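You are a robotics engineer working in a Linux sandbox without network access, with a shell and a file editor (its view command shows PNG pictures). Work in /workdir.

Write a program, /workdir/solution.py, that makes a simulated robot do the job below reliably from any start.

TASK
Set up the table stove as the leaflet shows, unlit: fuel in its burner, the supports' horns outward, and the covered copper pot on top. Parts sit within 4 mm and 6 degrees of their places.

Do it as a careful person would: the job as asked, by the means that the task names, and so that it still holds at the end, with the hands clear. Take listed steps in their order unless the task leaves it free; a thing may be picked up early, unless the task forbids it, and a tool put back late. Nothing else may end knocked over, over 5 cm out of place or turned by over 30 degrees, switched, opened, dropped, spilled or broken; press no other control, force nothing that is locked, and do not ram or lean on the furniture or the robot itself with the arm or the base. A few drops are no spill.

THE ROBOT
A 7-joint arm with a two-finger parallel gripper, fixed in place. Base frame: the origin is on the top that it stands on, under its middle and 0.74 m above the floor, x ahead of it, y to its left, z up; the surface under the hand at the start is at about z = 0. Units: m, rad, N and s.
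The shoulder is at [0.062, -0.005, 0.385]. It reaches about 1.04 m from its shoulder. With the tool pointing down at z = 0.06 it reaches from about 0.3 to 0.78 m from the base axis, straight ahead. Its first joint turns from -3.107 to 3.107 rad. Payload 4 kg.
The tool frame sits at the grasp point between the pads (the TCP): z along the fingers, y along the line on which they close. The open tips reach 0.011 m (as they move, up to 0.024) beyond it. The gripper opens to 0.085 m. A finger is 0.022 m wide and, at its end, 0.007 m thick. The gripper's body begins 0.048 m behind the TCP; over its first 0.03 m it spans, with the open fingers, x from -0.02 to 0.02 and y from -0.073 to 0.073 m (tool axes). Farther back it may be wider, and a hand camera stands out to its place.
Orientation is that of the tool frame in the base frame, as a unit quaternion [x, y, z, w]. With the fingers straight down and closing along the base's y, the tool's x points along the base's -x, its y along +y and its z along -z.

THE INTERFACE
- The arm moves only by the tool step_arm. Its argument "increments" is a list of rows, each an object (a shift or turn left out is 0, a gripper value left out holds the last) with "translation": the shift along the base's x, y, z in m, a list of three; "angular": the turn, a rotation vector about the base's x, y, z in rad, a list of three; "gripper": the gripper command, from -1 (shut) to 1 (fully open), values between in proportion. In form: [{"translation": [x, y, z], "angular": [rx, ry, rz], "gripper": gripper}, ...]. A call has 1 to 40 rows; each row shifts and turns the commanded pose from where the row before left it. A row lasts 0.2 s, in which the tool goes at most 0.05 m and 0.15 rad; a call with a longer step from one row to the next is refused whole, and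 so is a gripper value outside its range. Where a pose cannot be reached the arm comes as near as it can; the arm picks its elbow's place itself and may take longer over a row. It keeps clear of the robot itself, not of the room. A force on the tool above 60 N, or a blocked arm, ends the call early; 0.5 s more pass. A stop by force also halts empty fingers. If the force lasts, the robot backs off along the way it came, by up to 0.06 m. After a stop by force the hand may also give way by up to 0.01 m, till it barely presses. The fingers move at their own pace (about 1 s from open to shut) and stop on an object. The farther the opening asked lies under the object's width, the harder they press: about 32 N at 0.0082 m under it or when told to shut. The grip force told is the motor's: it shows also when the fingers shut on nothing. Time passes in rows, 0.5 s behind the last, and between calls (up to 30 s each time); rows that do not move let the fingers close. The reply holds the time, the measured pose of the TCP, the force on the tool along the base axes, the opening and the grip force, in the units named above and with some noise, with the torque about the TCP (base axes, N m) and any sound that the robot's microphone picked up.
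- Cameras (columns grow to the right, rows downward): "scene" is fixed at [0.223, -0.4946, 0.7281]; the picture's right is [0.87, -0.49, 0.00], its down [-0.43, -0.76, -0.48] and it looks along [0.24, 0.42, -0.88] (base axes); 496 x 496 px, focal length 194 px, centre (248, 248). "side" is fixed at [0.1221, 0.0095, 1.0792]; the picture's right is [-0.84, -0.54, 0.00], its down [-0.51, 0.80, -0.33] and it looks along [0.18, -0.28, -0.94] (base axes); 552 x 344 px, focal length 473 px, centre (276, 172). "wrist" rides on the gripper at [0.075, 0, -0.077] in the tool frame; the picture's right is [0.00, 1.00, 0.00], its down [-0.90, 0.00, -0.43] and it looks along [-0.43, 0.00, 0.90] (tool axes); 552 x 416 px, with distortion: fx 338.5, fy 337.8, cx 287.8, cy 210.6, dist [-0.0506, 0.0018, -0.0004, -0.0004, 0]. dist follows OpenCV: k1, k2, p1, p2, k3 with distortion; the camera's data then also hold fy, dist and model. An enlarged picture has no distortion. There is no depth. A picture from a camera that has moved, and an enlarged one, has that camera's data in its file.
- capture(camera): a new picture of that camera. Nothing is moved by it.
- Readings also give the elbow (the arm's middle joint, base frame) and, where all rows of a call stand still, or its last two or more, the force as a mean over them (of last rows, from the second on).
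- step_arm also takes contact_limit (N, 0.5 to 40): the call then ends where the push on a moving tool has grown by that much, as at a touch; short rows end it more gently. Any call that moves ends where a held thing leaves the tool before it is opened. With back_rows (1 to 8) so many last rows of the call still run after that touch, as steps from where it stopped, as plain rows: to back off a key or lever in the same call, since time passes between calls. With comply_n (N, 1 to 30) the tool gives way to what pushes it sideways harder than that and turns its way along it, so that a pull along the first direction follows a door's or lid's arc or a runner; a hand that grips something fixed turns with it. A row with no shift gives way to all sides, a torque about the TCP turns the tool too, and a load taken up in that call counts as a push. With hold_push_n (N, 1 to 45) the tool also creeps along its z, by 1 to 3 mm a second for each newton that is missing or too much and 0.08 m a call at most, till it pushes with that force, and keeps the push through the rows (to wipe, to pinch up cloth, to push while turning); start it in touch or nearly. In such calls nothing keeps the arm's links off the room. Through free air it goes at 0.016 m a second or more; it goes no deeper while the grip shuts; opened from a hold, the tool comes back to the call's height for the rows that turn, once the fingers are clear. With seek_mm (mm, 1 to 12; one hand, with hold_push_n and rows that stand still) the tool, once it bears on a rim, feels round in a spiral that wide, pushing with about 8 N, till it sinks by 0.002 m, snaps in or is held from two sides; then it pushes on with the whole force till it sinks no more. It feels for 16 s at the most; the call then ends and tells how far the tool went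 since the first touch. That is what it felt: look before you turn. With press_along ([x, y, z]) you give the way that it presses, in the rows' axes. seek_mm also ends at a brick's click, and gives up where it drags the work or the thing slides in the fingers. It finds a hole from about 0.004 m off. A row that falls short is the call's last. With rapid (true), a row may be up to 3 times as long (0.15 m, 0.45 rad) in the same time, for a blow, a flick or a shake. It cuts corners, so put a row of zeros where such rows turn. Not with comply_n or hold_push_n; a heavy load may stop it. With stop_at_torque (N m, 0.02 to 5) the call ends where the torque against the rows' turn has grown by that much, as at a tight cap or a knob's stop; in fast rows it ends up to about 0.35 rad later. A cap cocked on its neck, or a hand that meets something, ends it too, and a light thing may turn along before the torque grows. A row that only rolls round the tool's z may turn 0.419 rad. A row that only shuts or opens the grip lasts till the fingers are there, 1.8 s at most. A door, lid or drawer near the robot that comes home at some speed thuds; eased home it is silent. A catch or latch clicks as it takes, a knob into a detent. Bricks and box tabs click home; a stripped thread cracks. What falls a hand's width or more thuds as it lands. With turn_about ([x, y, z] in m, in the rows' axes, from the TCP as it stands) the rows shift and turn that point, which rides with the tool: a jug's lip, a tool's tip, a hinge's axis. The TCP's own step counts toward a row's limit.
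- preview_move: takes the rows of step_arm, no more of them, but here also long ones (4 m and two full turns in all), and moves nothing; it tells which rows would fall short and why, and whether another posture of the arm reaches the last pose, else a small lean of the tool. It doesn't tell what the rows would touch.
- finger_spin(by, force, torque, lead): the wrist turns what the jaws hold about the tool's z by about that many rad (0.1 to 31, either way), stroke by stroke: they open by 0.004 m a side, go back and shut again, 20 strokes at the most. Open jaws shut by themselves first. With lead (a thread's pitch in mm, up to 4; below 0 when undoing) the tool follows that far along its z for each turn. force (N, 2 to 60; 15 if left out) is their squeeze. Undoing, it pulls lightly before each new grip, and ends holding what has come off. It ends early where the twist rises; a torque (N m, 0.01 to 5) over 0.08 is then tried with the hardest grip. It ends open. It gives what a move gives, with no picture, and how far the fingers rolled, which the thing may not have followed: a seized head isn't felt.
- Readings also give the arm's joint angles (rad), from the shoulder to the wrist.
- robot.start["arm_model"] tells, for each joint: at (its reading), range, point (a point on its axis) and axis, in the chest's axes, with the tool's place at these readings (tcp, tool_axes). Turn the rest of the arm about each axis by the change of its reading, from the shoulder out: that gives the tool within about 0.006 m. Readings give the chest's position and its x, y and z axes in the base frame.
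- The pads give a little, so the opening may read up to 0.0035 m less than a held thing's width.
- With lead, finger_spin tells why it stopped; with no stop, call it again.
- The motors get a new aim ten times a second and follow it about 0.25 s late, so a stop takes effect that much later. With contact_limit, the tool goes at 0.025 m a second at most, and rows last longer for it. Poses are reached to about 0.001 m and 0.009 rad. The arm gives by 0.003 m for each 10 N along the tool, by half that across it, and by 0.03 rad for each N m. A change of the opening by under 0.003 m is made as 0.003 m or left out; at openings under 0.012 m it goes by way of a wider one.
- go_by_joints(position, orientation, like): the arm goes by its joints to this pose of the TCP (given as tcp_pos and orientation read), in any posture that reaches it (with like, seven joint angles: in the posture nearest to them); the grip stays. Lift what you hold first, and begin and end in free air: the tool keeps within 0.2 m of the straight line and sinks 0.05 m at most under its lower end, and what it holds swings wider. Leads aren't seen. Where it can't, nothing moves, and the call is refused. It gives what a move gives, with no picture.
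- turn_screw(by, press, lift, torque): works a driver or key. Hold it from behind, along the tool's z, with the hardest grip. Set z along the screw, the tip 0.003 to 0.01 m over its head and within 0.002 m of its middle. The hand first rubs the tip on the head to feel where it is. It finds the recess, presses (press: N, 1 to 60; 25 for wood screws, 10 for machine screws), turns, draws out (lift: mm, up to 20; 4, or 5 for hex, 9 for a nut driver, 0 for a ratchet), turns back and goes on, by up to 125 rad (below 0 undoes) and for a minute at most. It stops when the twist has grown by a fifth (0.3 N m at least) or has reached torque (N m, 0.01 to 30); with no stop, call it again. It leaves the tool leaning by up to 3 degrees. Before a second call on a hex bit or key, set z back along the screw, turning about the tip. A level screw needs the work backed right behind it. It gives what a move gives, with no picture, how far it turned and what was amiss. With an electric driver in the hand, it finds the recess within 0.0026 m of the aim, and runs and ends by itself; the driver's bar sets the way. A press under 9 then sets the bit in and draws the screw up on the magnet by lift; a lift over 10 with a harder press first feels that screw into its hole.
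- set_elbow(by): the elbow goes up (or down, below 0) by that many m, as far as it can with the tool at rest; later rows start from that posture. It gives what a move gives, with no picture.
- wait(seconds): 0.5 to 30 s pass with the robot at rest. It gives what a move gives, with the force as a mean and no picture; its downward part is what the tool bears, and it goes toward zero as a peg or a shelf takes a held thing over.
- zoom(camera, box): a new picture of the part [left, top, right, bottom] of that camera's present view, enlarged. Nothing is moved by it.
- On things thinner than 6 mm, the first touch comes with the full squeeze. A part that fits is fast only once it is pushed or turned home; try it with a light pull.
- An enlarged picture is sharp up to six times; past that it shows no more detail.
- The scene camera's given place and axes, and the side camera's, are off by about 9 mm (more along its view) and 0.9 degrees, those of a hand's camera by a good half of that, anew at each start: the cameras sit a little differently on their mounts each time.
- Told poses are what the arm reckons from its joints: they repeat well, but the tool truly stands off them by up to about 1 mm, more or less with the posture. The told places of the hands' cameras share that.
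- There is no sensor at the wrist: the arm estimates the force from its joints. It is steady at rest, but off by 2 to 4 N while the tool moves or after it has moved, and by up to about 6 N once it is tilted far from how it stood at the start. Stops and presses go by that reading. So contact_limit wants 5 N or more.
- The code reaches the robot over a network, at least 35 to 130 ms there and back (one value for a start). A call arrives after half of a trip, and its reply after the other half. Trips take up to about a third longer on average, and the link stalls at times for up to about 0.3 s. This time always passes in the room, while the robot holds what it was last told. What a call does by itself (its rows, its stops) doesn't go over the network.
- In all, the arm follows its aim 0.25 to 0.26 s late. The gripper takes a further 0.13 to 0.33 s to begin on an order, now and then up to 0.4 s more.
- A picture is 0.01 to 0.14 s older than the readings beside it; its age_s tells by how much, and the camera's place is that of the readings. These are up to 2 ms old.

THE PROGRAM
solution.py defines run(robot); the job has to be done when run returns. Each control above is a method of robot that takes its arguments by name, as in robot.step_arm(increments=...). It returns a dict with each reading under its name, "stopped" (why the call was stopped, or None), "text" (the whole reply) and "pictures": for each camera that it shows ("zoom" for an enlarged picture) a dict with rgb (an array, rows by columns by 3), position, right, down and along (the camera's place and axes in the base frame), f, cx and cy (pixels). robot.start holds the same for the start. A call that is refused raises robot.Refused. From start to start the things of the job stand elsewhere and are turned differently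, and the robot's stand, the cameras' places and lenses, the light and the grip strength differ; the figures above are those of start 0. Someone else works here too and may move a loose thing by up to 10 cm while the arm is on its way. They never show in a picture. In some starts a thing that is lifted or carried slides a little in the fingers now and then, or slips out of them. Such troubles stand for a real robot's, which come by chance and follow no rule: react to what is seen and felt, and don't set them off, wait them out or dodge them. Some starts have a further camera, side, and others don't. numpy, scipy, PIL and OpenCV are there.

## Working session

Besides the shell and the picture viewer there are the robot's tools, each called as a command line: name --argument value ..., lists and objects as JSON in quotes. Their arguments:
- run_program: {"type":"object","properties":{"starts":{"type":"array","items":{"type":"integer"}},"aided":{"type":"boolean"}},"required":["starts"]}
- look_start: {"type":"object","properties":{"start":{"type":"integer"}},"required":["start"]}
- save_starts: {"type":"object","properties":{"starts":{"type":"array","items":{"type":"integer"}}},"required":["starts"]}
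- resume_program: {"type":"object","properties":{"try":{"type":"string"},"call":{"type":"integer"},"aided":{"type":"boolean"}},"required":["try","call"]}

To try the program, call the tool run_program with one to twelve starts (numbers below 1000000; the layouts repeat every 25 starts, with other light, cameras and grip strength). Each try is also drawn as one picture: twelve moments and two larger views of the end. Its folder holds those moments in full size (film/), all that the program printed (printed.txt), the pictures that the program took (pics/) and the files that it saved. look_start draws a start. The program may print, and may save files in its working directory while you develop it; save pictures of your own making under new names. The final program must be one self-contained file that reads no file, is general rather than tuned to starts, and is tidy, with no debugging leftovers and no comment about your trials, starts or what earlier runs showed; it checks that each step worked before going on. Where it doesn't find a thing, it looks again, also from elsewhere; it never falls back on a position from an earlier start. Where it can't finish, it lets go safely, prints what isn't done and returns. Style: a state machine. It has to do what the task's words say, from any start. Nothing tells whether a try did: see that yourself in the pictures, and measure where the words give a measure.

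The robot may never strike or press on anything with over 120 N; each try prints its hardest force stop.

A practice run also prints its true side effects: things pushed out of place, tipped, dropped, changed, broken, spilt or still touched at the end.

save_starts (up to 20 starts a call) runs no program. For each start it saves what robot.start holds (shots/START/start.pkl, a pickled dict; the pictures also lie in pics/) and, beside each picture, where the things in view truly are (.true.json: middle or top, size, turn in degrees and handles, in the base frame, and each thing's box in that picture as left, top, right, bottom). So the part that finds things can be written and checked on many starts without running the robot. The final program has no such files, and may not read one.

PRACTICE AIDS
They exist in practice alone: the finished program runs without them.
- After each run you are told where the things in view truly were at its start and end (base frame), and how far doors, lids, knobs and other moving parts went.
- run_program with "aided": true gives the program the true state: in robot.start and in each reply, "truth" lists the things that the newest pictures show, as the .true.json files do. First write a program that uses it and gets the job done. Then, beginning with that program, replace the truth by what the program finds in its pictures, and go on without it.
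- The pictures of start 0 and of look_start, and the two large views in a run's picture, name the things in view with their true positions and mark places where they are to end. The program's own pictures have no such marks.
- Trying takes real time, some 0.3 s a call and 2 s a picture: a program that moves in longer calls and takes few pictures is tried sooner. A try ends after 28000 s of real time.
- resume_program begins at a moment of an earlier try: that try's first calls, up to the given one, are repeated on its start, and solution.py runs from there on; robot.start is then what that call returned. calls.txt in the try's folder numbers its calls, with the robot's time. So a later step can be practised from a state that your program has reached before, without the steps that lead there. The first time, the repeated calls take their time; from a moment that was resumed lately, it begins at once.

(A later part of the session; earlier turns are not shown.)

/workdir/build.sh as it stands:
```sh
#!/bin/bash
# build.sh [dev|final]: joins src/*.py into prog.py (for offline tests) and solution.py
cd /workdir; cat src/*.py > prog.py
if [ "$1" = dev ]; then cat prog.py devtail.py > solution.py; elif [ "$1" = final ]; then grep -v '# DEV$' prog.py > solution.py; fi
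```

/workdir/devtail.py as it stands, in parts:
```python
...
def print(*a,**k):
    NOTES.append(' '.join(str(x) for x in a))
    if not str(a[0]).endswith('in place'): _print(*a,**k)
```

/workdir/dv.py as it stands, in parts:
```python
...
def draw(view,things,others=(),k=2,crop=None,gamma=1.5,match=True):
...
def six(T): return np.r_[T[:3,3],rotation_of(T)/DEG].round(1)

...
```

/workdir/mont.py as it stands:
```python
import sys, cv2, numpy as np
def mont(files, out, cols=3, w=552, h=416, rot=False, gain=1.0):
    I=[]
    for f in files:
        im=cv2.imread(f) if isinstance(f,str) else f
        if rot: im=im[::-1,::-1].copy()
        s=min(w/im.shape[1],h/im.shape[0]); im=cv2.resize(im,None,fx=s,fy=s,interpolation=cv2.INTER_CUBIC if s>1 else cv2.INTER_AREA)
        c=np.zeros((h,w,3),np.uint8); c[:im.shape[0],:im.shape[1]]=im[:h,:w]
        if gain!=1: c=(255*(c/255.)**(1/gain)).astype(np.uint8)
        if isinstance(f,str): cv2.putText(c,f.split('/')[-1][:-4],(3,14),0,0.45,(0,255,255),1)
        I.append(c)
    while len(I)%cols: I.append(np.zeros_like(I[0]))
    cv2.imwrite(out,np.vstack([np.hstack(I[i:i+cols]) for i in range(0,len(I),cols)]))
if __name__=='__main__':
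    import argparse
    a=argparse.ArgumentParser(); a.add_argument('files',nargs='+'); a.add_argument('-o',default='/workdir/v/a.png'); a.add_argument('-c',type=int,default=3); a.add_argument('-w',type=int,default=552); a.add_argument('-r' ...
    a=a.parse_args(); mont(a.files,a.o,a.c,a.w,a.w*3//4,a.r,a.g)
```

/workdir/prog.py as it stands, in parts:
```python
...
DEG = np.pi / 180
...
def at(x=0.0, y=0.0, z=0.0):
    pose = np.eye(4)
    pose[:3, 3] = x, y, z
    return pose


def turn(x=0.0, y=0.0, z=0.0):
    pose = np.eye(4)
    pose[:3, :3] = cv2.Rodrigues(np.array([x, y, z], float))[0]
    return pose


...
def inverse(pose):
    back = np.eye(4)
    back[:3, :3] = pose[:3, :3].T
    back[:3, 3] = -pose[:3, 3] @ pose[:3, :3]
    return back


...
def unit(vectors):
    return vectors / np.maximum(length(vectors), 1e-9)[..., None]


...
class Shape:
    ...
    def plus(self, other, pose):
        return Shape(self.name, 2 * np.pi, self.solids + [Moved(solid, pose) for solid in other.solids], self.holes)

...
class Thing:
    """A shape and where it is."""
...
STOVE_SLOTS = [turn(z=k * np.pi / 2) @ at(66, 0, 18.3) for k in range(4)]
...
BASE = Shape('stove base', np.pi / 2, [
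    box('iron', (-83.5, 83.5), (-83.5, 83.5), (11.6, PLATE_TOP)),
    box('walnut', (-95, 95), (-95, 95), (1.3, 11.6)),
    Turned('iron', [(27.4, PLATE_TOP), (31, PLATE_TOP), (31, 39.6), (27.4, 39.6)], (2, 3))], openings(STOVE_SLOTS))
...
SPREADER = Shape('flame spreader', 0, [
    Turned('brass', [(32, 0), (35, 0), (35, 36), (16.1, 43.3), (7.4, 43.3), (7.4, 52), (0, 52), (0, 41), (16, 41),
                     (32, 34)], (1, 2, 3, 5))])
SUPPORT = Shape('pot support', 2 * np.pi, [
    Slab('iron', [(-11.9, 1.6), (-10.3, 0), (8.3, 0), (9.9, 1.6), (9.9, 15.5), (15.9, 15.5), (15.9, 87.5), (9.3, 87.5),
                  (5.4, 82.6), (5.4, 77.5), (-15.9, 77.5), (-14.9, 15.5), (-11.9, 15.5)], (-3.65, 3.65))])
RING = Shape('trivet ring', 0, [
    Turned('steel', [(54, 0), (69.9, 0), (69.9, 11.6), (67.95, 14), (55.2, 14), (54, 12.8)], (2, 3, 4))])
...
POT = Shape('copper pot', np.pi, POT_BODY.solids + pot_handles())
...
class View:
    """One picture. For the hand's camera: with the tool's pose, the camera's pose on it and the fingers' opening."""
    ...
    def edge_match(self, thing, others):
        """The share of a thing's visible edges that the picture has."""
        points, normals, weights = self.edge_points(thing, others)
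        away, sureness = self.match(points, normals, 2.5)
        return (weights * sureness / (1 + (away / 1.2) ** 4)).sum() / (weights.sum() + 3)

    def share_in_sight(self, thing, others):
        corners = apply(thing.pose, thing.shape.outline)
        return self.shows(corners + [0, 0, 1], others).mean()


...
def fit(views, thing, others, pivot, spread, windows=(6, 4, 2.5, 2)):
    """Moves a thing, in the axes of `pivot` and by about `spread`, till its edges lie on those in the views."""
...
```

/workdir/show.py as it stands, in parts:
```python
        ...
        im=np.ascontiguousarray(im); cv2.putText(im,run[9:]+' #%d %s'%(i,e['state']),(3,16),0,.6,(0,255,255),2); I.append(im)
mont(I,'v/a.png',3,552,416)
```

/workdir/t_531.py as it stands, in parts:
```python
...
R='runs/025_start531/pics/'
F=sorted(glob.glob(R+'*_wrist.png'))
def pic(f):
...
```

run_program --starts '[600,601,602,603,604,605,606,607,608,609,610,611]'

```text
start 600: the program ran to its end; ended at 358 s after 247 calls; force stops 0; side effects: none; picture: runs/028_start600/film.png
truly, at the start (base frame, m): stove base middle [0.262, -0.324, 0.021], turned 180.0 degrees; fuel cup middle [0.425, -0.298, 0.012], turned -129.0 degrees; fuel block middle [0.36, -0.076, 0.014], turned 29.0 degrees; flame spreader middle [0.432, -0.4, 0.026], turned -178.0 degrees; pot support middle [0.086, -0.239, 0.05], turned -92.0 degrees; pot support middle [0.044, -0.238, 0.05], turned -92.0 degrees; pot support middle [0.002, -0.236, 0.05], turned -92.0 degrees; pot support middle [-0.04, -0.234, 0.05], turned -92.0 degrees; trivet ring middle [0.53, -0.152, 0.007], turned 161.0 degrees; copper pot middle [0.021, -0.362, 0.028], turned -178.0 degrees; wooden pot lid middle [0.595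, -0.418, 0.017], turned 5.0 degrees; leaflet middle [0.27, -0.563, 0.133], turned 179.0 degrees
truly, at the end (base frame, m): stove base middle [0.262, -0.324, 0.021], turned 180.0 degrees; fuel cup middle [0.262, -0.325, 0.046], turned -129.0 degrees; fuel block middle [0.262, -0.324, 0.057], turned -61.0 degrees; flame spreader middle [0.262, -0.324, 0.06], turned -178.0 degrees; pot support middle [0.195, -0.324, 0.062], turned 179.0 degrees; pot support middle [0.263, -0.259, 0.062], turned 89.0 degrees; pot support middle [0.327, -0.324, 0.062], turned 0.0 degrees; pot support middle [0.262, -0.39, 0.062], turned -91.0 degrees; trivet ring middle [0.262, -0.326, 0.103], turned 146.0 degrees; copper pot middle [0.262, -0.326, 0.129], turned -179.0 degrees; wooden pot lid middle [0.261, -0.325, 0.167], turned 50.0 degrees; leaflet middle [0.27, -0.563, 0.133], turned 179.0 degrees; support holder middle [0.023, -0.236, 0.011], turned 178.0 degrees
fuel cup: in place
fuel block: in place
flame spreader: in place
pot support: in place
pot support: in place
pot support: in place
pot support: in place
trivet ring: in place
copper pot: in place
wooden pot lid: in place
The stove is set up.

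start 601: the program ran to its end; ended at 386 s after 274 calls; force stops 0; side effects: none; picture: runs/028_start601/film.png
truly, at the start (base frame, m): stove base middle [0.36, -0.348, 0.021], turned 0.0 degrees; fuel cup middle [0.205, -0.122, 0.012], turned -94.0 degrees; fuel block middle [0.318, -0.094, 0.014], turned 125.0 degrees; flame spreader middle [0.512, -0.417, 0.026], turned -180.0 degrees; pot support middle [0.188, -0.225, 0.05], turned -81.0 degrees; pot support middle [0.146, -0.231, 0.05], turned -81.0 degrees; pot support middle [0.105, -0.237, 0.05], turned -81.0 degrees; pot support middle [0.063, -0.244, 0.05], turned -81.0 degrees; trivet ring middle [0.65, -0.216, 0.007], turned 176.0 degrees; copper pot middle [0.145, -0.365, 0.028], turned 180.0 degrees; wooden pot lid middle [0.726, -0.508, 0.017], turned -146.0 degrees; leaflet middle [0.337, -0.567, 0.133], turned 180.0 degrees; support holder middle [0.125, -0.233, 0.011], turned -171.0 degrees
truly, at the end (base frame, m): stove base middle [0.36, -0.348, 0.021], turned 0.0 degrees; fuel cup middle [0.36, -0.348, 0.046], turned -169.0 degrees; fuel block middle [0.361, -0.349, 0.057], turned 60.0 degrees; flame spreader middle [0.361, -0.349, 0.06], turned 150.0 degrees; pot support middle [0.361, -0.283, 0.062], turned 90.0 degrees; pot support middle [0.294, -0.347, 0.062], turned 179.0 degrees; pot support middle [0.426, -0.348, 0.062], turned 0.0 degrees; trivet ring middle [0.36, -0.349, 0.103], turned 176.0 degrees; copper pot middle [0.36, -0.35, 0.129], turned -179.0 degrees; wooden pot lid middle [0.36, -0.348, 0.167], turned -116.0 degrees; leaflet middle [0.337, -0.567, 0.133], turned 180.0 degrees; support holder middle [0.125, -0.233, 0.011], turned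 -171.0 degrees
fuel cup: in place
pick: the fuel block is not between the fingers
fuel block: in place
flame spreader: in place
pot support: in place
pot support: in place
pot support: in place
pot support: in place
trivet ring: in place
copper pot: in place
wooden pot lid: in place
The stove is set up.

start 602: the program ran to its end; ended at 499 s after 301 calls; force stops 0; side effects: none; picture: runs/028_start602/film.png
truly, at the start (base frame, m): stove base middle [0.494, -0.082, 0.021], turned -35.0 degrees; fuel cup middle [0.389, -0.247, 0.012], turned -166.0 degrees; fuel block middle [0.254, -0.243, 0.014], turned -93.0 degrees; flame spreader middle [0.446, 0.184, 0.026], turned -9.0 degrees; pot support middle [0.535, -0.304, 0.05], turned 59.0 degrees; pot support middle [0.571, -0.326, 0.05], turned 59.0 degrees; pot support middle [0.607, -0.348, 0.05], turned 59.0 degrees; pot support middle [0.643, -0.37, 0.05], turned 59.0 degrees; trivet ring middle [0.296, 0.027, 0.007], turned -39.0 degrees; copper pot middle [0.717, -0.244, 0.028], turned -38.0 degrees; wooden pot lid middle [0.221, 0.237, 0.017], turned 21.0 degrees; support holder middle [0.589, -0.338, 0.011], turned -31.0 degrees
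truly, at the end (base frame, m): stove base middle [0.494, -0.082, 0.021], turned -35.0 degrees; fuel block middle [0.495, -0.081, 0.057], turned -97.0 degrees; flame spreader middle [0.494, -0.082, 0.06], turned -1.0 degrees; pot support middle [0.533, -0.028, 0.062], turned 55.0 degrees; pot support middle [0.548, -0.121, 0.062], turned -35.0 degrees; pot support middle [0.44, -0.045, 0.062], turned 145.0 degrees; pot support middle [0.456, -0.137, 0.062], turned -125.0 degrees; trivet ring middle [0.494, -0.082, 0.103], turned 58.0 degrees; copper pot middle [0.493, -0.081, 0.129], turned -35.0 degrees; wooden pot lid middle [0.494, -0.082, 0.167], turned 31.0 degrees; leaflet middle [0.76, 0.046, 0.133], turned -46.0 degrees; support holder middle [0.588, -0.338, 0.011], turned -31.0 degrees
place: the fuel cup has slipped
fuel cup: in place
pick: the fuel block is not between the fingers
fuel block: in place
flame spreader: in place
pot support: in place
pot support: in place
pot support: in place
pot support: in place
place: the trivet ring has slipped
trivet ring: in place
copper pot: in place
wooden pot lid: in place
The stove is set up.

start 603: the program ran to its end; ended at 444 s after 290 calls; force stops 0; side effects: none; picture: runs/028_start603/film.png
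truly, at the start (base frame, m): stove base middle [0.316, -0.442, 0.021], turned -77.0 degrees; fuel cup middle [0.133, -0.423, 0.012], turned -123.0 degrees; fuel block middle [0.068, -0.328, 0.014], turned 112.0 degrees; flame spreader middle [0.393, -0.272, 0.026], turned -102.0 degrees; pot support middle [0.076, -0.544, 0.05], turned 31.0 degrees; pot support middle [0.098, -0.58, 0.05], turned 31.0 degrees; pot support middle [0.119, -0.616, 0.05], turned 31.0 degrees; pot support middle [0.141, -0.652, 0.05], turned 31.0 degrees; trivet ring middle [0.256, -0.163, 0.007], turned -87.0 degrees; copper pot middle [0.364, -0.732, 0.028], turned 101.0 degrees; wooden pot lid middle [0.544, -0.07, 0.017], turned -54.0 degrees; support holder middle [0.108, -0.598, 0.011], turned -59.0 degrees
truly, at the end (base frame, m): stove base middle [0.316, -0.442, 0.021], turned -77.0 degrees; fuel cup middle [0.317, -0.442, 0.046], turned -126.0 degrees; fuel block middle [0.315, -0.444, 0.057], turned 80.0 degrees; flame spreader middle [0.316, -0.443, 0.06], turned -136.0 degrees; pot support middle [0.301, -0.378, 0.062], turned 102.0 degrees; pot support middle [0.38, -0.429, 0.062], turned 13.0 degrees; pot support middle [0.331, -0.507, 0.062], turned -77.0 degrees; pot support middle [0.252, -0.457, 0.062], turned -167.0 degrees; trivet ring middle [0.315, -0.443, 0.103], turned 180.0 degrees; copper pot middle [0.317, -0.442, 0.129], turned 103.0 degrees; wooden pot lid middle [0.315, -0.444, 0.167], turned -56.0 degrees; leaflet middle [0.574, -0.46, 0.133], turned -90.0 degrees; support holder middle [0.108, -0.598, 0.011], turned -59.0 degrees
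fuel cup: in place
fuel block: in place
pick: stopped in row 4: the held thing left the tool; the commanded pose is now the measured one
flame spreader: in place
pot support: in place
pick: stopped in row 4: the held thing left the tool; the commanded pose is now the measured one
pot support: in place
pot support: in place
place: the pot support has shifted in the fingers
pot support: in place
trivet ring: in place
copper pot: in place
wooden pot lid: in place
The stove is set up.

start 604: the program ran to its end; ended at 557 s after 333 calls; force stops 0; side effects: none; picture: runs/028_start604/film.png
truly, at the start (base frame, m): stove base middle [0.375, 0.339, 0.021], turned 13.0 degrees; fuel cup middle [0.22, 0.104, 0.012], turned -173.0 degrees; fuel block middle [-0.012, 0.438, 0.014], turned 159.0 degrees; flame spreader middle [0.374, 0.081, 0.026], turned -60.0 degrees; pot support middle [0.652, 0.223, 0.05], turned 89.0 degrees; pot support middle [0.694, 0.222, 0.05], turned 89.0 degrees; pot support middle [0.736, 0.222, 0.05], turned 89.0 degrees; pot support middle [0.778, 0.221, 0.05], turned 89.0 degrees; trivet ring middle [0.146, 0.267, 0.007], turned 13.0 degrees; copper pot middle [0.691, 0.363, 0.028], turned -9.0 degrees; wooden pot lid middle [0.159, 0.457, 0.017], turned 92.0 degrees; support holder middle [0.715, 0.221, 0.011], turned -1.0 degrees
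truly, at the end (base frame, m): stove base middle [0.375, 0.339, 0.021], turned 13.0 degrees; fuel cup middle [0.375, 0.339, 0.046], turned 125.0 degrees; fuel block middle [0.375, 0.34, 0.057], turned 171.0 degrees; flame spreader middle [0.375, 0.339, 0.06], turned -62.0 degrees; pot support middle [0.363, 0.404, 0.063], turned 103.0 degrees; pot support middle [0.311, 0.324, 0.062], turned -167.0 degrees; pot support middle [0.44, 0.353, 0.062], turned 13.0 degrees; pot support middle [0.389, 0.274, 0.062], turned -78.0 degrees; trivet ring middle [0.376, 0.34, 0.103], turned 8.0 degrees; copper pot middle [0.375, 0.339, 0.129], turned 11.0 degrees; wooden pot lid middle [0.375, 0.339, 0.167], turned 42.0 degrees; leaflet middle [0.46, 0.574, 0.133], turned 0.0 degrees
pick: stopped in row 4: the held thing left the tool; the commanded pose is now the measured one
fuel cup: in place
pick: the fuel block has slipped
fuel block: in place
flame spreader: in place
pot support: in place
pot support: in place
place: the pot support has slipped
pot support: in place
pot support: in place
place: the trivet ring has slipped
trivet ring: in place
copper pot: in place
wooden pot lid: in place
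The stove is set up.

start 605: the program ran to its end; ended at 387 s after 257 calls; force stops 0; side effects: none; picture: runs/028_start605/film.png
truly, at the start (base frame, m): stove base middle [0.342, -0.139, 0.021], turned -89.0 degrees; fuel cup middle [0.183, 0.026, 0.012], turned -26.0 degrees; fuel block middle [0.205, -0.207, 0.014], turned -27.0 degrees; flame spreader middle [0.376, 0.021, 0.026], turned 17.0 degrees; pot support middle [0.238, -0.309, 0.05], turned -19.0 degrees; pot support middle [0.224, -0.349, 0.05], turned -19.0 degrees; pot support middle [0.211, -0.389, 0.05], turned -19.0 degrees; pot support middle [0.197, -0.429, 0.05], turned -19.0 degrees; trivet ring middle [0.239, 0.162, 0.007], turned -85.0 degrees; copper pot middle [0.381, -0.41, 0.028], turned -94.0 degrees; wooden pot lid middle [0.432, 0.278, 0.017], turned 65.0 degrees; leaflet middle [0.574, -0.16, 0.133], turned -90.0 degrees
truly, at the end (base frame, m): stove base middle [0.342, -0.139, 0.021], turned -89.0 degrees; fuel block middle [0.342, -0.138, 0.057], turned -41.0 degrees; flame spreader middle [0.341, -0.138, 0.06], turned -27.0 degrees; pot support middle [0.408, -0.137, 0.062], turned 2.0 degrees; pot support middle [0.34, -0.072, 0.062], turned 92.0 degrees; pot support middle [0.343, -0.205, 0.062], turned -88.0 degrees; pot support middle [0.275, -0.14, 0.062], turned -179.0 degrees; trivet ring middle [0.341, -0.139, 0.103], turned -113.0 degrees; copper pot middle [0.343, -0.138, 0.129], turned -89.0 degrees; wooden pot lid middle [0.343, -0.138, 0.167], turned -54.0 degrees; leaflet middle [0.574, -0.16, 0.133], turned -90.0 degrees; support holder middle [0.216, -0.368, 0.011], turned -109.0 degrees
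pick: the fuel cup is not between the fingers
fuel cup: in place
fuel block: in place
flame spreader: in place
pot support: in place
pot support: in place
pot support: in place
pot support: in place
trivet ring: in place
copper pot: in place
wooden pot lid: in place
The stove is set up.

start 606: the program ran to its end; ended at 438 s after 268 calls; force stops 0; side effects: none; picture: runs/028_start606/film.png
truly, at the start (base frame, m): stove base middle [0.394, 0.075, 0.021], turned -35.0 degrees; fuel cup middle [0.248, 0.167, 0.012], turned 51.0 degrees; fuel block middle [0.255, 0.27, 0.014], turned 140.0 degrees; flame spreader middle [0.184, 0.033, 0.026], turned 65.0 degrees; pot support middle [0.463, -0.164, 0.05], turned 25.0 degrees; pot support middle [0.481, -0.202, 0.05], turned 25.0 degrees; pot support middle [0.499, -0.24, 0.05], turned 25.0 degrees; pot support middle [0.517, -0.278, 0.05], turned 25.0 degrees; trivet ring middle [0.115, 0.282, 0.007], turned -43.0 degrees; copper pot middle [0.597, -0.071, 0.028], turned -47.0 degrees; wooden pot lid middle [0.267, 0.513, 0.017], turned -163.0 degrees
truly, at the end (base frame, m): stove base middle [0.394, 0.075, 0.021], turned -35.0 degrees; fuel cup middle [0.394, 0.075, 0.046], turned 46.0 degrees; fuel block middle [0.395, 0.075, 0.057], turned 152.0 degrees; flame spreader middle [0.394, 0.075, 0.06], turned 101.0 degrees; pot support middle [0.433, 0.129, 0.062], turned 55.0 degrees; pot support middle [0.34, 0.113, 0.062], turned 145.0 degrees; pot support middle [0.449, 0.038, 0.062], turned -35.0 degrees; pot support middle [0.356, 0.021, 0.062], turned -125.0 degrees; trivet ring middle [0.394, 0.075, 0.103], turned -62.0 degrees; copper pot middle [0.396, 0.075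, 0.129], turned -35.0 degrees; wooden pot lid middle [0.394, 0.075, 0.167], turned 88.0 degrees; leaflet middle [0.608, 0.187, 0.133], turned -45.0 degrees; support holder middle [0.489, -0.222, 0.011], turned -65.0 degrees
fuel cup: in place
fuel block: in place
flame spreader: in place
pot support: in place
pot support: in place
pot support: in place
pick: stopped in row 4: the held thing left the tool; the commanded pose is now the measured one
pot support: in place
trivet ring: in place
copper pot: in place
wooden pot lid: in place
The stove is set up.

start 607: the program ran to its end; ended at 369 s after 256 calls; force stops 0; side effects: none; picture: runs/028_start607/film.png
truly, at the start (base frame, m): stove base middle [0.453, 0.121, 0.021], turned -95.0 degrees; fuel cup middle [0.237, 0.126, 0.012], turned 143.0 degrees; fuel block middle [0.403, 0.274, 0.014], turned 61.0 degrees; flame spreader middle [0.312, 0.487, 0.026], turned 7.0 degrees; pot support middle [0.603, 0.08, 0.05], turned 105.0 degrees; pot support middle [0.644, 0.09, 0.05], turned 105.0 degrees; pot support middle [0.684, 0.101, 0.05], turned 105.0 degrees; pot support middle [0.725, 0.112, 0.05], turned 105.0 degrees; trivet ring middle [0.217, 0.273, 0.007], turned -2.0 degrees; copper pot middle [0.697, 0.312, 0.028], turned 6.0 degrees; wooden pot lid middle [0.145, 0.548, 0.017], turned -166.0 degrees; support holder middle [0.664, 0.095, 0.011], turned 15.0 degrees
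truly, at the end (base frame, m): stove base middle [0.453, 0.121, 0.021], turned -95.0 degrees; fuel cup middle [0.453, 0.121, 0.046], turned 63.0 degrees; fuel block middle [0.453, 0.121, 0.057], turned 56.0 degrees; flame spreader middle [0.453, 0.121, 0.06], turned 2.0 degrees; pot support middle [0.459, 0.186, 0.062], turned 85.0 degrees; pot support middle [0.518, 0.115, 0.062], turned -5.0 degrees; pot support middle [0.387, 0.127, 0.062], turned 175.0 degrees; pot support middle [0.447, 0.055, 0.062], turned -95.0 degrees; trivet ring middle [0.453, 0.122, 0.103], turned -52.0 degrees; copper pot middle [0.453, 0.122, 0.129], turned -5.0 degrees; wooden pot lid middle [0.453, 0.122, 0.167], turned 128.0 degrees; support holder middle [0.664, 0.095, 0.011], turned 15.0 degrees
fuel cup: in place
fuel block: in place
flame spreader: in place
pot support: in place
pot support: in place
pot support: in place
pot support: in place
trivet ring: in place
copper pot: in place
wooden pot lid: in place
The stove is set up.

start 608: the program ran to its end; ended at 365 s after 242 calls; force stops 0; side effects: none; picture: runs/028_start608/film.png
truly, at the start (base frame, m): stove base middle [0.43, 0.349, 0.021], turned -3.0 degrees; fuel cup middle [0.377, 0.177, 0.012], turned -83.0 degrees; fuel block middle [0.228, 0.336, 0.014], turned 19.0 degrees; flame spreader middle [0.193, 0.445, 0.026], turned -123.0 degrees; pot support middle [0.585, 0.132, 0.05], turned 119.0 degrees; pot support middle [0.621, 0.153, 0.05], turned 119.0 degrees; pot support middle [0.658, 0.173, 0.05], turned 119.0 degrees; pot support middle [0.694, 0.194, 0.05], turned 119.0 degrees; trivet ring middle [0.163, 0.221, 0.007], turned -1.0 degrees; copper pot middle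 [0.682, 0.367, 0.028], turned -7.0 degrees; wooden pot lid middle [0.034, 0.468, 0.017], turned 98.0 degrees; leaflet middle [0.5, 0.567, 0.133], turned 0.0 degrees
truly, at the end (base frame, m): stove base middle [0.43, 0.349, 0.021], turned -3.0 degrees; fuel cup middle [0.431, 0.349, 0.046], turned -41.0 degrees; fuel block middle [0.43, 0.35, 0.057], turned 17.0 degrees; flame spreader middle [0.43, 0.35, 0.06], turned -127.0 degrees; pot support middle [0.365, 0.353, 0.062], turned 177.0 degrees; pot support middle [0.434, 0.415, 0.062], turned 87.0 degrees; pot support middle [0.426, 0.283, 0.062], turned -93.0 degrees; pot support middle [0.496, 0.346, 0.062], turned -3.0 degrees; trivet ring middle [0.431, 0.35, 0.103], turned -79.0 degrees; copper pot middle [0.429, 0.349, 0.129], turned -3.0 degrees; wooden pot lid middle [0.43, 0.349, 0.167], turned -11.0 degrees; leaflet middle [0.5, 0.567, 0.133], turned 0.0 degrees; support holder middle [0.64, 0.162, 0.011], turned 29.0 degrees
fuel cup: in place
fuel block: in place
flame spreader: in place
pot support: in place
pot support: in place
pot support: in place
pot support: in place
trivet ring: in place
copper pot: in place
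wooden pot lid: in place
The stove is set up.

start 609: the program ran to its end; ended at 387 s after 250 calls; force stops 0; side effects: none; picture: runs/028_start609/film.png
truly, at the start (base frame, m): stove base middle [0.301, -0.144, 0.021], turned 176.0 degrees; fuel cup middle [0.245, 0.048, 0.012], turned -151.0 degrees; fuel block middle [0.375, 0.008, 0.014], turned 72.0 degrees; flame spreader middle [0.354, 0.102, 0.026], turned -92.0 degrees; pot support middle [0.122, -0.241, 0.05], turned -32.0 degrees; pot support middle [0.1, -0.277, 0.05], turned -32.0 degrees; pot support middle [0.078, -0.313, 0.05], turned -32.0 degrees; pot support middle [0.055, -0.348, 0.05], turned -32.0 degrees; trivet ring middle [0.226, 0.201, 0.007], turned -86.0 degrees; copper pot middle [0.344, -0.478, 0.028], turned -117.0 degrees; wooden pot lid middle [0.513, 0.212, 0.017], turned 140.0 degrees; leaflet middle [0.574, -0.16, 0.133], turned -90.0 degrees
truly, at the end (base frame, m): stove base middle [0.301, -0.144, 0.021], turned 176.0 degrees; fuel cup middle [0.301, -0.145, 0.046], turned -139.0 degrees; fuel block middle [0.301, -0.144, 0.057], turned 68.0 degrees; flame spreader middle [0.301, -0.144, 0.06], turned -125.0 degrees; pot support middle [0.367, -0.148, 0.062], turned -4.0 degrees; pot support middle [0.306, -0.078, 0.062], turned 86.0 degrees; pot support middle [0.297, -0.211, 0.062], turned -94.0 degrees; pot support middle [0.235, -0.14, 0.062], turned 176.0 degrees; trivet ring middle [0.302, -0.145, 0.103], turned -165.0 degrees; copper pot middle [0.302, -0.143, 0.129], turned -95.0 degrees; wooden pot lid middle [0.301, -0.145, 0.167], turned 76.0 degrees; leaflet middle [0.574, -0.16, 0.133], turned -90.0 degrees; support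 holder middle [0.088, -0.294, 0.011], turned -122.0 degrees
fuel cup: in place
fuel block: in place
flame spreader: in place
pot support: in place
pot support: in place
pot support: in place
pot support: in place
trivet ring: in place
copper pot: in place
wooden pot lid: in place
The stove is set up.

start 610: the program ran to its end; ended at 379 s after 251 calls; force stops 0; side effects: none; picture: runs/028_start610/film.png
truly, at the start (base frame, m): stove base middle [0.3, -0.434, 0.021], turned -89.0 degrees; fuel cup middle [0.116, -0.383, 0.012], turned 12.0 degrees; fuel block middle [0.246, -0.291, 0.014], turned -53.0 degrees; flame spreader middle [0.36, -0.264, 0.026], turned 25.0 degrees; pot support middle [0.135, -0.551, 0.05], turned -6.0 degrees; pot support middle [0.131, -0.592, 0.05], turned -6.0 degrees; pot support middle [0.127, -0.634, 0.05], turned -6.0 degrees; pot support middle [0.123, -0.676, 0.05], turned -6.0 degrees; trivet ring middle [0.127, -0.227, 0.007], turned -83.0 degrees; copper pot middle [0.324, -0.664, 0.028], turned -98.0 degrees; wooden pot lid middle [0.359, -0.031, 0.017], turned -89.0 degrees; support holder middle [0.128, -0.613, 0.011], turned -96.0 degrees; leaflet middle [0.574, -0.46, 0.133], turned -90.0 degrees
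truly, at the end (base frame, m): stove base middle [0.3, -0.434, 0.021], turned -89.0 degrees; fuel cup middle [0.299, -0.434, 0.046], turned 12.0 degrees; fuel block middle [0.3, -0.434, 0.057], turned -83.0 degrees; pot support middle [0.365, -0.433, 0.062], turned 1.0 degrees; pot support middle [0.299, -0.368, 0.062], turned 91.0 degrees; pot support middle [0.3, -0.5, 0.062], turned -88.0 degrees; pot support middle [0.233, -0.435, 0.062], turned -179.0 degrees; trivet ring middle [0.3, -0.435, 0.103], turned -8.0 degrees; copper pot middle [0.299, -0.434, 0.129], turned -90.0 degrees; wooden pot lid middle [0.298, -0.434, 0.167], turned -89.0 degrees; leaflet middle [0.574, -0.46, 0.133], turned -90.0 degrees; support holder middle [0.128, -0.613, 0.011], turned -96.0 degrees
fuel cup: in place
fuel block: in place
flame spreader: in place
pot support: in place
pot support: in place
pot support: in place
pot support: in place
trivet ring: in place
copper pot: in place
wooden pot lid: in place
The stove is set up.

start 611: the program ran to its end; ended at 371 s after 250 calls; force stops 0; side effects: none; picture: runs/028_start611/film.png
truly, at the start (base frame, m): stove base middle [0.261, -0.48, 0.021], turned -86.0 degrees; fuel cup middle [0.063, -0.539, 0.012], turned -24.0 degrees; fuel block middle [0.086, -0.445, 0.014], turned -81.0 degrees; flame spreader middle [0.322, -0.286, 0.026], turned -178.0 degrees; pot support middle [0.085, -0.641, 0.05], turned 24.0 degrees; pot support middle [0.102, -0.679, 0.05], turned 24.0 degrees; pot support middle [0.119, -0.718, 0.05], turned 24.0 degrees; pot support middle [0.136, -0.756, 0.05], turned 24.0 degrees; trivet ring middle [0.079, -0.223, 0.007], turned -57.0 degrees; copper pot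 middle [0.289, -0.784, 0.028], turned -105.0 degrees; wooden pot lid middle [0.362, -0.125, 0.017], turned 109.0 degrees; leaflet middle [0.509, -0.543, 0.133], turned -93.0 degrees
truly, at the end (base frame, m): stove base middle [0.261, -0.48, 0.021], turned -86.0 degrees; fuel cup middle [0.261, -0.48, 0.046], turned 10.0 degrees; fuel block middle [0.261, -0.48, 0.057], turned -47.0 degrees; flame spreader middle [0.26, -0.48, 0.06], turned 141.0 degrees; pot support middle [0.256, -0.414, 0.062], turned 95.0 degrees; pot support middle [0.327, -0.475, 0.062], turned 5.0 degrees; pot support middle [0.266, -0.546, 0.062], turned -86.0 degrees; pot support middle [0.196, -0.484, 0.062], turned -175.0 degrees; trivet ring middle [0.26, -0.482, 0.103], turned -128.0 degrees; copper pot middle [0.259, -0.481, 0.129], turned -87.0 degrees; wooden pot lid middle [0.26, -0.481, 0.167], turned 113.0 degrees; leaflet middle [0.509, -0.543, 0.133], turned -93.0 degrees; support holder middle [0.11, -0.698, 0.011], turned -66.0 degrees
fuel cup: in place
fuel block: in place
flame spreader: in place
pot support: in place
pot support: in place
pot support: in place
pot support: in place
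trivet ring: in place
copper pot: in place
wooden pot lid: in place
The stove is set up.
```

```bash
cd /workdir && cp solution.py final_028.py && rm -rf src_028 && cp -r src src_028; ls runs/028_start604/pics | grep wrist.png | sed 's/_wrist.png//' | tr '\n' ' '; echo; awk '{print $1,$2,$3,$4}' runs/028_start604/calls.txt | sed -n '150,156p'
```

```text
000 003 008 010 013 016 019 022 025 031 035 042 045 048 052 056 059 064 067 074 081 084 093 098 100 104 107 111 114 116 125 130 133 136 141 143 151 154 158 161 165 167 177 182 185 188 194 196 202 208 211 215 224 227 230 233 236 240 244 246 255 260 263 266 272 274 283 288 291 294 299 302 304 308 311 314 318 320 327 332 335 339 343 345 351 355 359 362 366 368 374 
150 254.9 s go_by_joints
151 256.7 s go_by_joints
152 256.9 s capture
153 260.8 s step_arm
154 263.8 s step_arm
155 263.9 s capture
156 265.9 s step_arm
```

```bash
cd /workdir && rm -f v/a.png && P=runs/028_start604/pics && python mont.py $(for i in 283 299 302 304 318 327 351 374; do echo $P/${i}_wrist.png; done) -c 4 -w 480 -g 1.5
```

```text
(no output)
```

View /workdir/v/a.png

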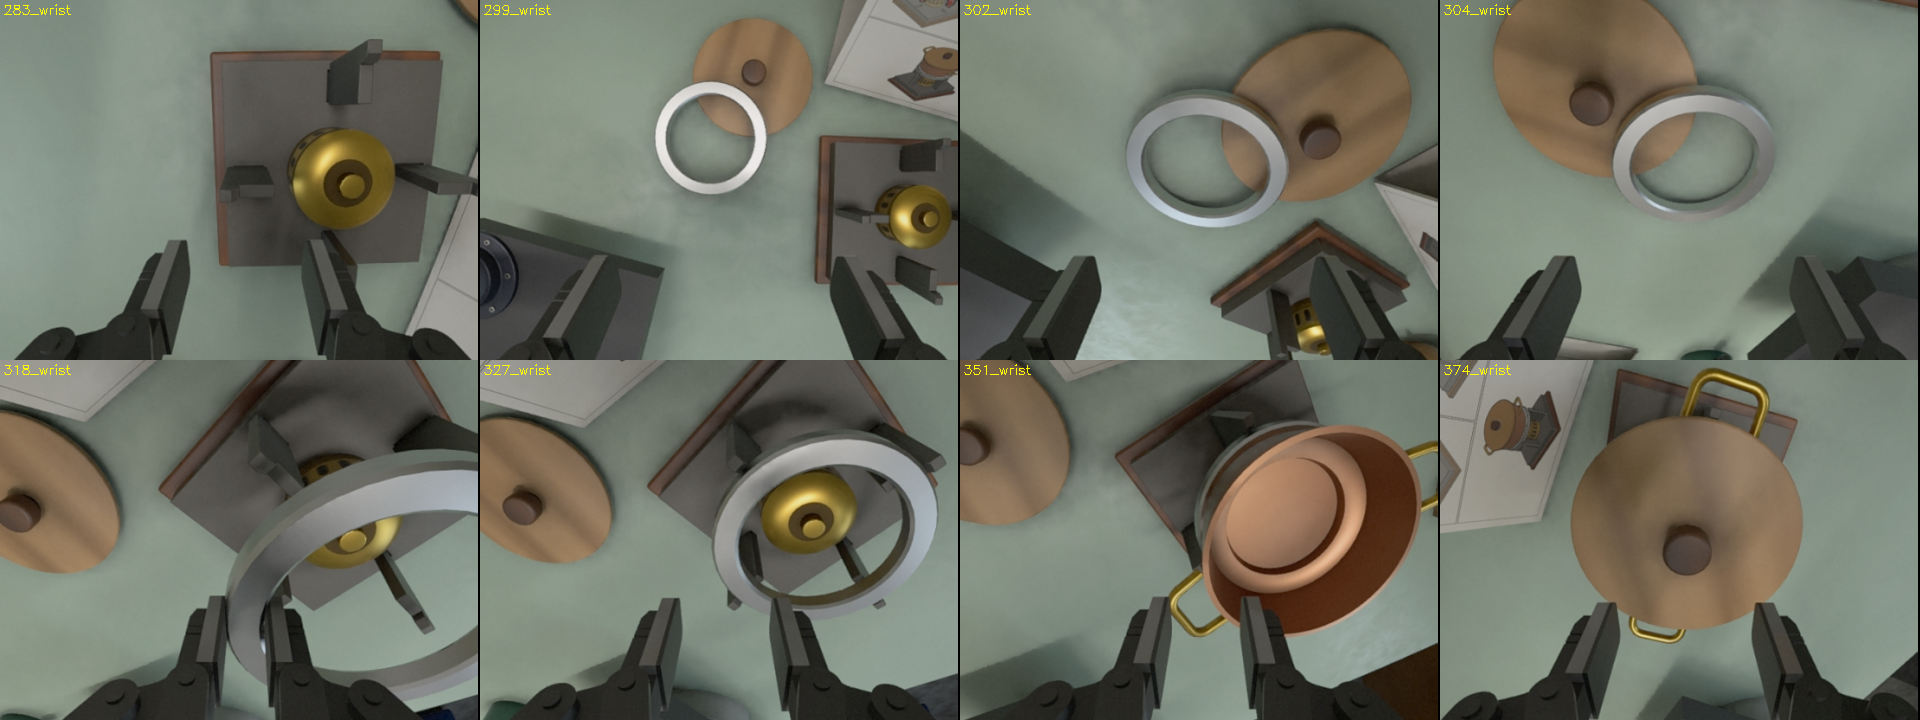

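```bash
cd /workdir && ./build.sh && cat > t_604.py <<'E'
from dv import *
import json
from PIL import Image
R='runs/028_start604/pics/'
def pic(i):
    f=R+'%03d_wrist'%i; j=json.load(open(f+'.json')); j['rgb']=np.array(Image.open(f+'.png').convert('RGB')); return j
pose=at(375,339)@turn(z=13*DEG); shape=BASE.plus(SPREADER,at(z=34)); I=[]
for i in (177,194,202,215,224,244,255,272,283,299,318,327):
    v=View(pic(i)); best=None
    for l in (-12,0,12):
        t=fit([v],Thing(shape,at(*l*unit(v.eye-pose[:3,3]))@pose),[],pose@at(z=30),[8,8,8,.01,.01,.02],(20,14,10,6,4,2.5,2)); q=v.edge_match(t,[])
        if best is None or q>best[0]: best=q,t
    q,t=best; seat=t.pose@STOVE_SLOTS[1]; oth=[t]+([Thing(RING,t.pose@at(z=96.3))] if i==327 else [])
    T=[fit([v],Thing(SUPPORT,seat@at(z=8)@turn(x=a*DEG)@at(z=-8)),oth,seat@at(z=8),[.7,.7,.5,.03,.02,.02],(5,3,2,2)) for a in (-5,-2.5,0,2.5,5)]
    s=max(T,key=lambda s:v.edge_match(s,oth))
    print(i,'base %.2f'%q,'support %.2f'%v.edge_match(s,oth),'sight %.2f'%v.share_in_sight(s,oth),six(inverse(seat@at(z=44))@s.pose@at(z=44)))
    if i in(177,202,255,283,318,327): I.append(draw(v,[s],oth,k=3,crop=60,gamma=2.2))
mont(I,'v/a.png',6,320,320)
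E
rm -f v/a.png; python t_604.py
```

```text
177 base 0.91 support 0.89 sight 0.74 [-0.7  0.1  0.  -0.2 -0.5 -0.1]
194 base 0.79 support 0.87 sight 0.74 [-0.7 -0.  -0.  -0.3 -0.4  0.1]
202 base 0.85 support 0.87 sight 0.74 [-0.7  0.1 -0.  -0.5 -0.4  0.1]
215 base 0.00 support 0.00 sight 0.00 [-0.   3.1 -0.1 -5.  -0.  -0. ]
224 base 0.84 support 0.91 sight 0.74 [-0.4  0.1 -0.1 -0.5 -0.3  0.1]
244 base 0.80 support 0.65 sight 0.64 [ 0.1  0.6 -0.  -0.9  0.3  0.7]
255 base 0.87 support 0.46 sight 0.65 [-0.4  0.2 -0.1 -0.4 -0.5  0.1]
272 base 0.75 support 0.91 sight 0.36 [-0.4 -0.  -0.  -0.1 -0.4 -0.4]
283 base 0.79 support 0.91 sight 0.50 [-0.3  0.1 -0.1  0.1 -0.3 -0.3]
299 base 0.74 support 0.87 sight 0.74 [-0.5  0.2 -0.  -0.2 -0.2  0.1]
318 base 0.60 support 0.83 sight 0.74 [-0.8  0.1  0.  -0.5 -0.5 -0. ]
327 base 0.71 support 0.82 sight 0.46 [-0.7  0.   0.  -0.2 -0.6 -0. ]
```

View /workdir/v/a.png

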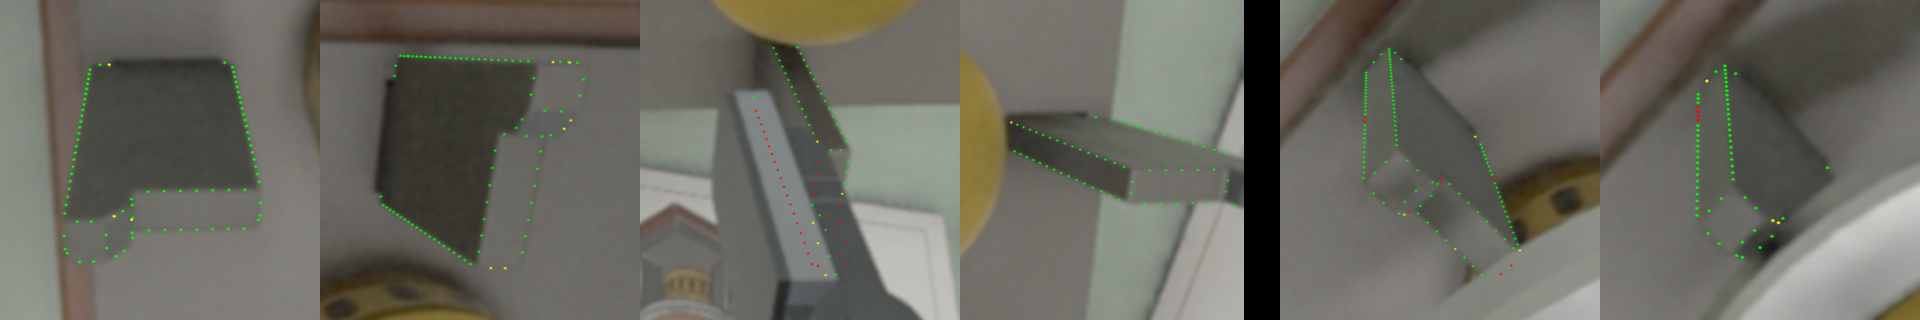

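```bash
cd /workdir && python - <<'E'
s=open('t_604.py').read()
s=s.replace("(177,194,202,215,224,244,255,272,283,299,318,327)","(343,345,351,366,368,374)").replace("if i==327 else []","if i>=327 else [])+([Thing(POT,t.pose@at(z=101))] if i>=351 else []").replace("if i in(177,202,255,283,318,327): I.append(draw(v,[s],oth,k=3,crop=60,gamma=2.2))","I.append(draw(v,[s,t],oth[1:],k=1,gamma=1.8))").replace("6,320,320","3,552,416")
s=s.replace("t=fit([v],Thing(shape,at(*l*unit(v.eye-pose[:3,3]))@pose),[],","t=fit([v],Thing(shape,at(*l*unit(v.eye-pose[:3,3]))@pose),[Thing(POT,pose@at(z=101 if i>=351 else 125))],")
open('t_604b.py','w').write(s)
E
rm -f v/a.png; python t_604b.py; sed -n '296,333p' runs/028_start604/calls.txt | cut -c1-100 | awk '{printf "%s %s %s; ",$1,$2,$4}'
```

```text
343 base 0.48 support 0.71 sight 0.46 [-0.3  0.2  0.  -0.1 -0.2  0.2]
345 base 0.44 support 0.71 sight 0.47 [-0.3  0.2  0.  -0.2 -0.2  0.1]
351 base 0.50 support 0.81 sight 0.46 [ 0.1 -3.5 -0.1  5.4 -0.1  0.1]
366 base 0.22 support 0.00 sight 0.00 [-0.   3.1 -0.1 -5.   0.   0. ]
368 base 0.23 support 0.00 sight 0.00 [-0.   3.1 -0.1 -5.   0.   0. ]
374 base 0.28 support 0.00 sight 0.00 [ 0.   3.1 -0.1 -5.  -0.   0. ]
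296 505.2 step_arm; 297 505.3 capture; 298 507.8 go_by_joints; 299 510.1 go_by_joints; 300 512.4 go_by_joints; 301 512.5 capture; 302 514.2 step_arm; 303 514.3 capture; 304 515.9 step_arm; 305 516.7 step_arm; 306 518.5 step_arm; 307 520.4 step_arm; 308 522.0 step_arm; 309 522.1 capture; 310 526.7 step_arm; 311 528.6 go_by_joints; 312 529.5 go_by_joints; 313 529.6 capture; 314 531.5 step_arm; 315 534.4 step_arm; 316 534.5 capture; 317 536.1 step_arm; 318 537.5 step_arm; 319 537.6 capture; 320 540.3 go_by_joints; 321 542.5 go_by_joints; 322 543.5 go_by_joints; 323 543.6 capture; 324 545.5 step_arm; 325 545.6 capture; 326 547.4 step_arm; 327 548.2 step_arm; 328 550.4 step_arm; 329 551.8 step_arm; 330 553.5 step_arm; 331 553.6 capture; 332 556.7 step_arm; 
```

View /workdir/v/a.png

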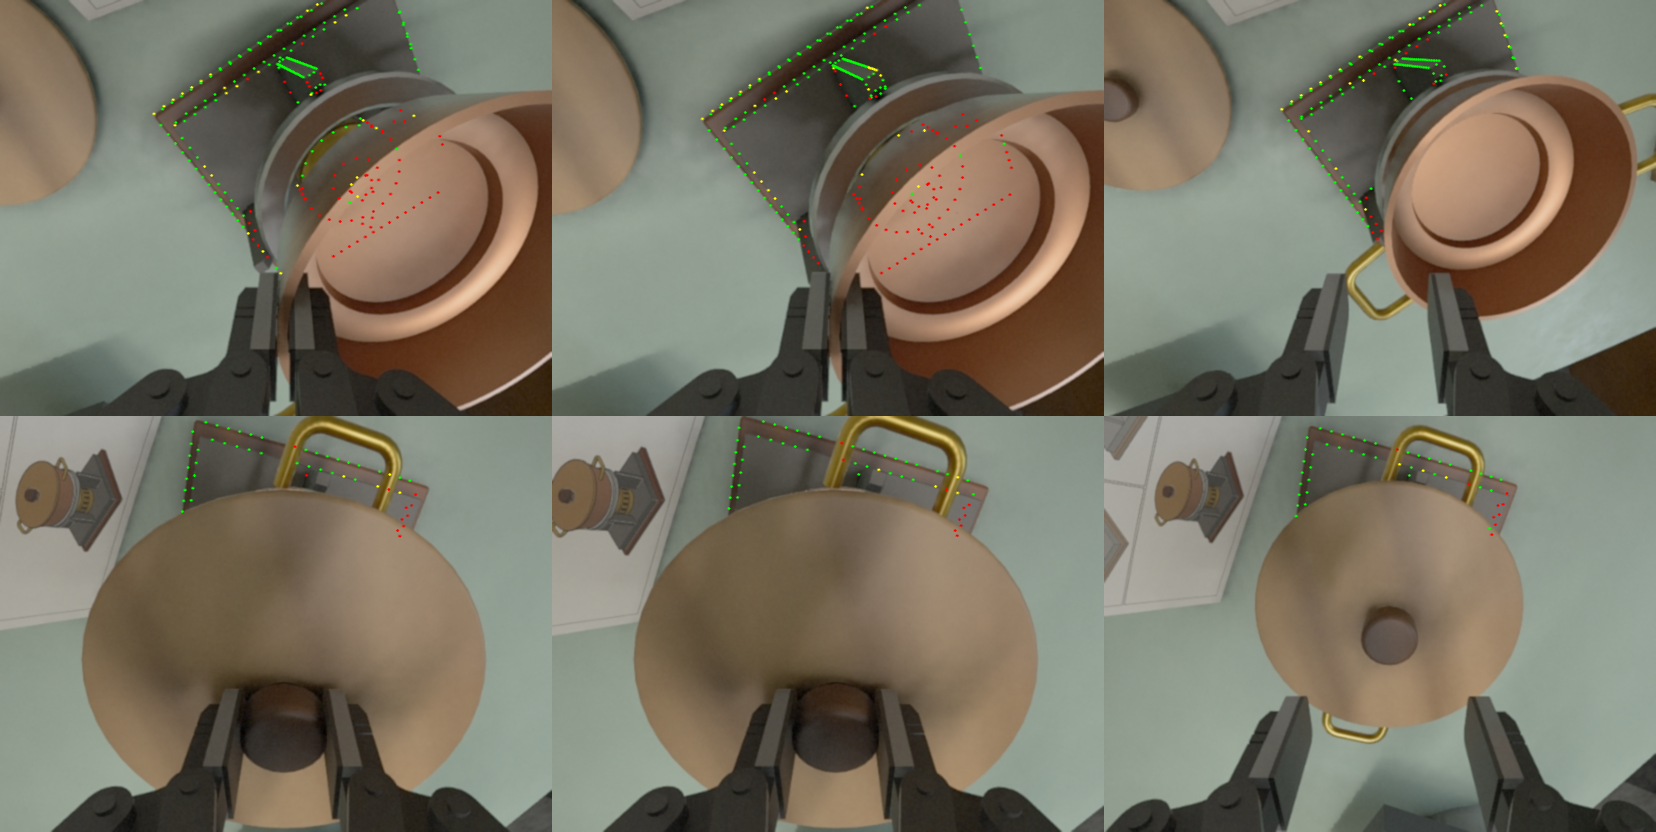

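```bash
cd /workdir && ls && cmp solution.py final_028.py && wc -l solution.py src/*.py && ls tries | tail -20
```

```text
ba.py
build.sh
cal.pkl
cal2.npy
cam.py
casts.pkl
chk2.pkl
col.pkl
col2.pkl
common.py
devhead.py
devtail.py
dims.py
dv.py
final_025.py
final_028.py
hv.py
lg.py
m2.py
mont.py
notes.py
pics
pics.py
prof.out
prog.py
prog_old.py
replay.py
rp.py
runs
s1.log
s2.log
shots
show.py
snap.py
snap12.pkl
snaps
solution.py
src
src_014b
src_016
src_017
src_018b
src_021
src_023
src_025
src_028
start0
sub.py
sup.pkl
t.py
t_333.py
t_333b.py
t_348.py
t_531.py
t_539.py
t_604.py
t_604b.py
t_cand.py
t_cast.py
t_cast2.py
t_cast3.py
t_check.py
t_chk2.py
t_chk3.py
t_col.py
t_drag.py
t_drag2.py
t_find.py
t_flip.py
t_hand.py
t_hand2.py
t_hand3.py
t_hand4.py
t_hand5.py
t_hold.py
t_insp.py
t_leaf.py
t_lean.py
t_multi.py
t_nov.py
t_plan.py
t_pot.py
t_potlean.py
t_potlean2.py
t_ring.py
t_room.py
t_same.py
t_see.py
t_stress.py
t_stress2.py
t_sup.py
t_why.py
v
  1890 solution.py
   307 src/a_geometry.py
    65 src/b_parts.py
   159 src/c_hand.py
   542 src/d_vision.py
   204 src/e_plan.py
   618 src/f_job.py
  3785 totalls: cannot access 'tries': No such file or directory
```

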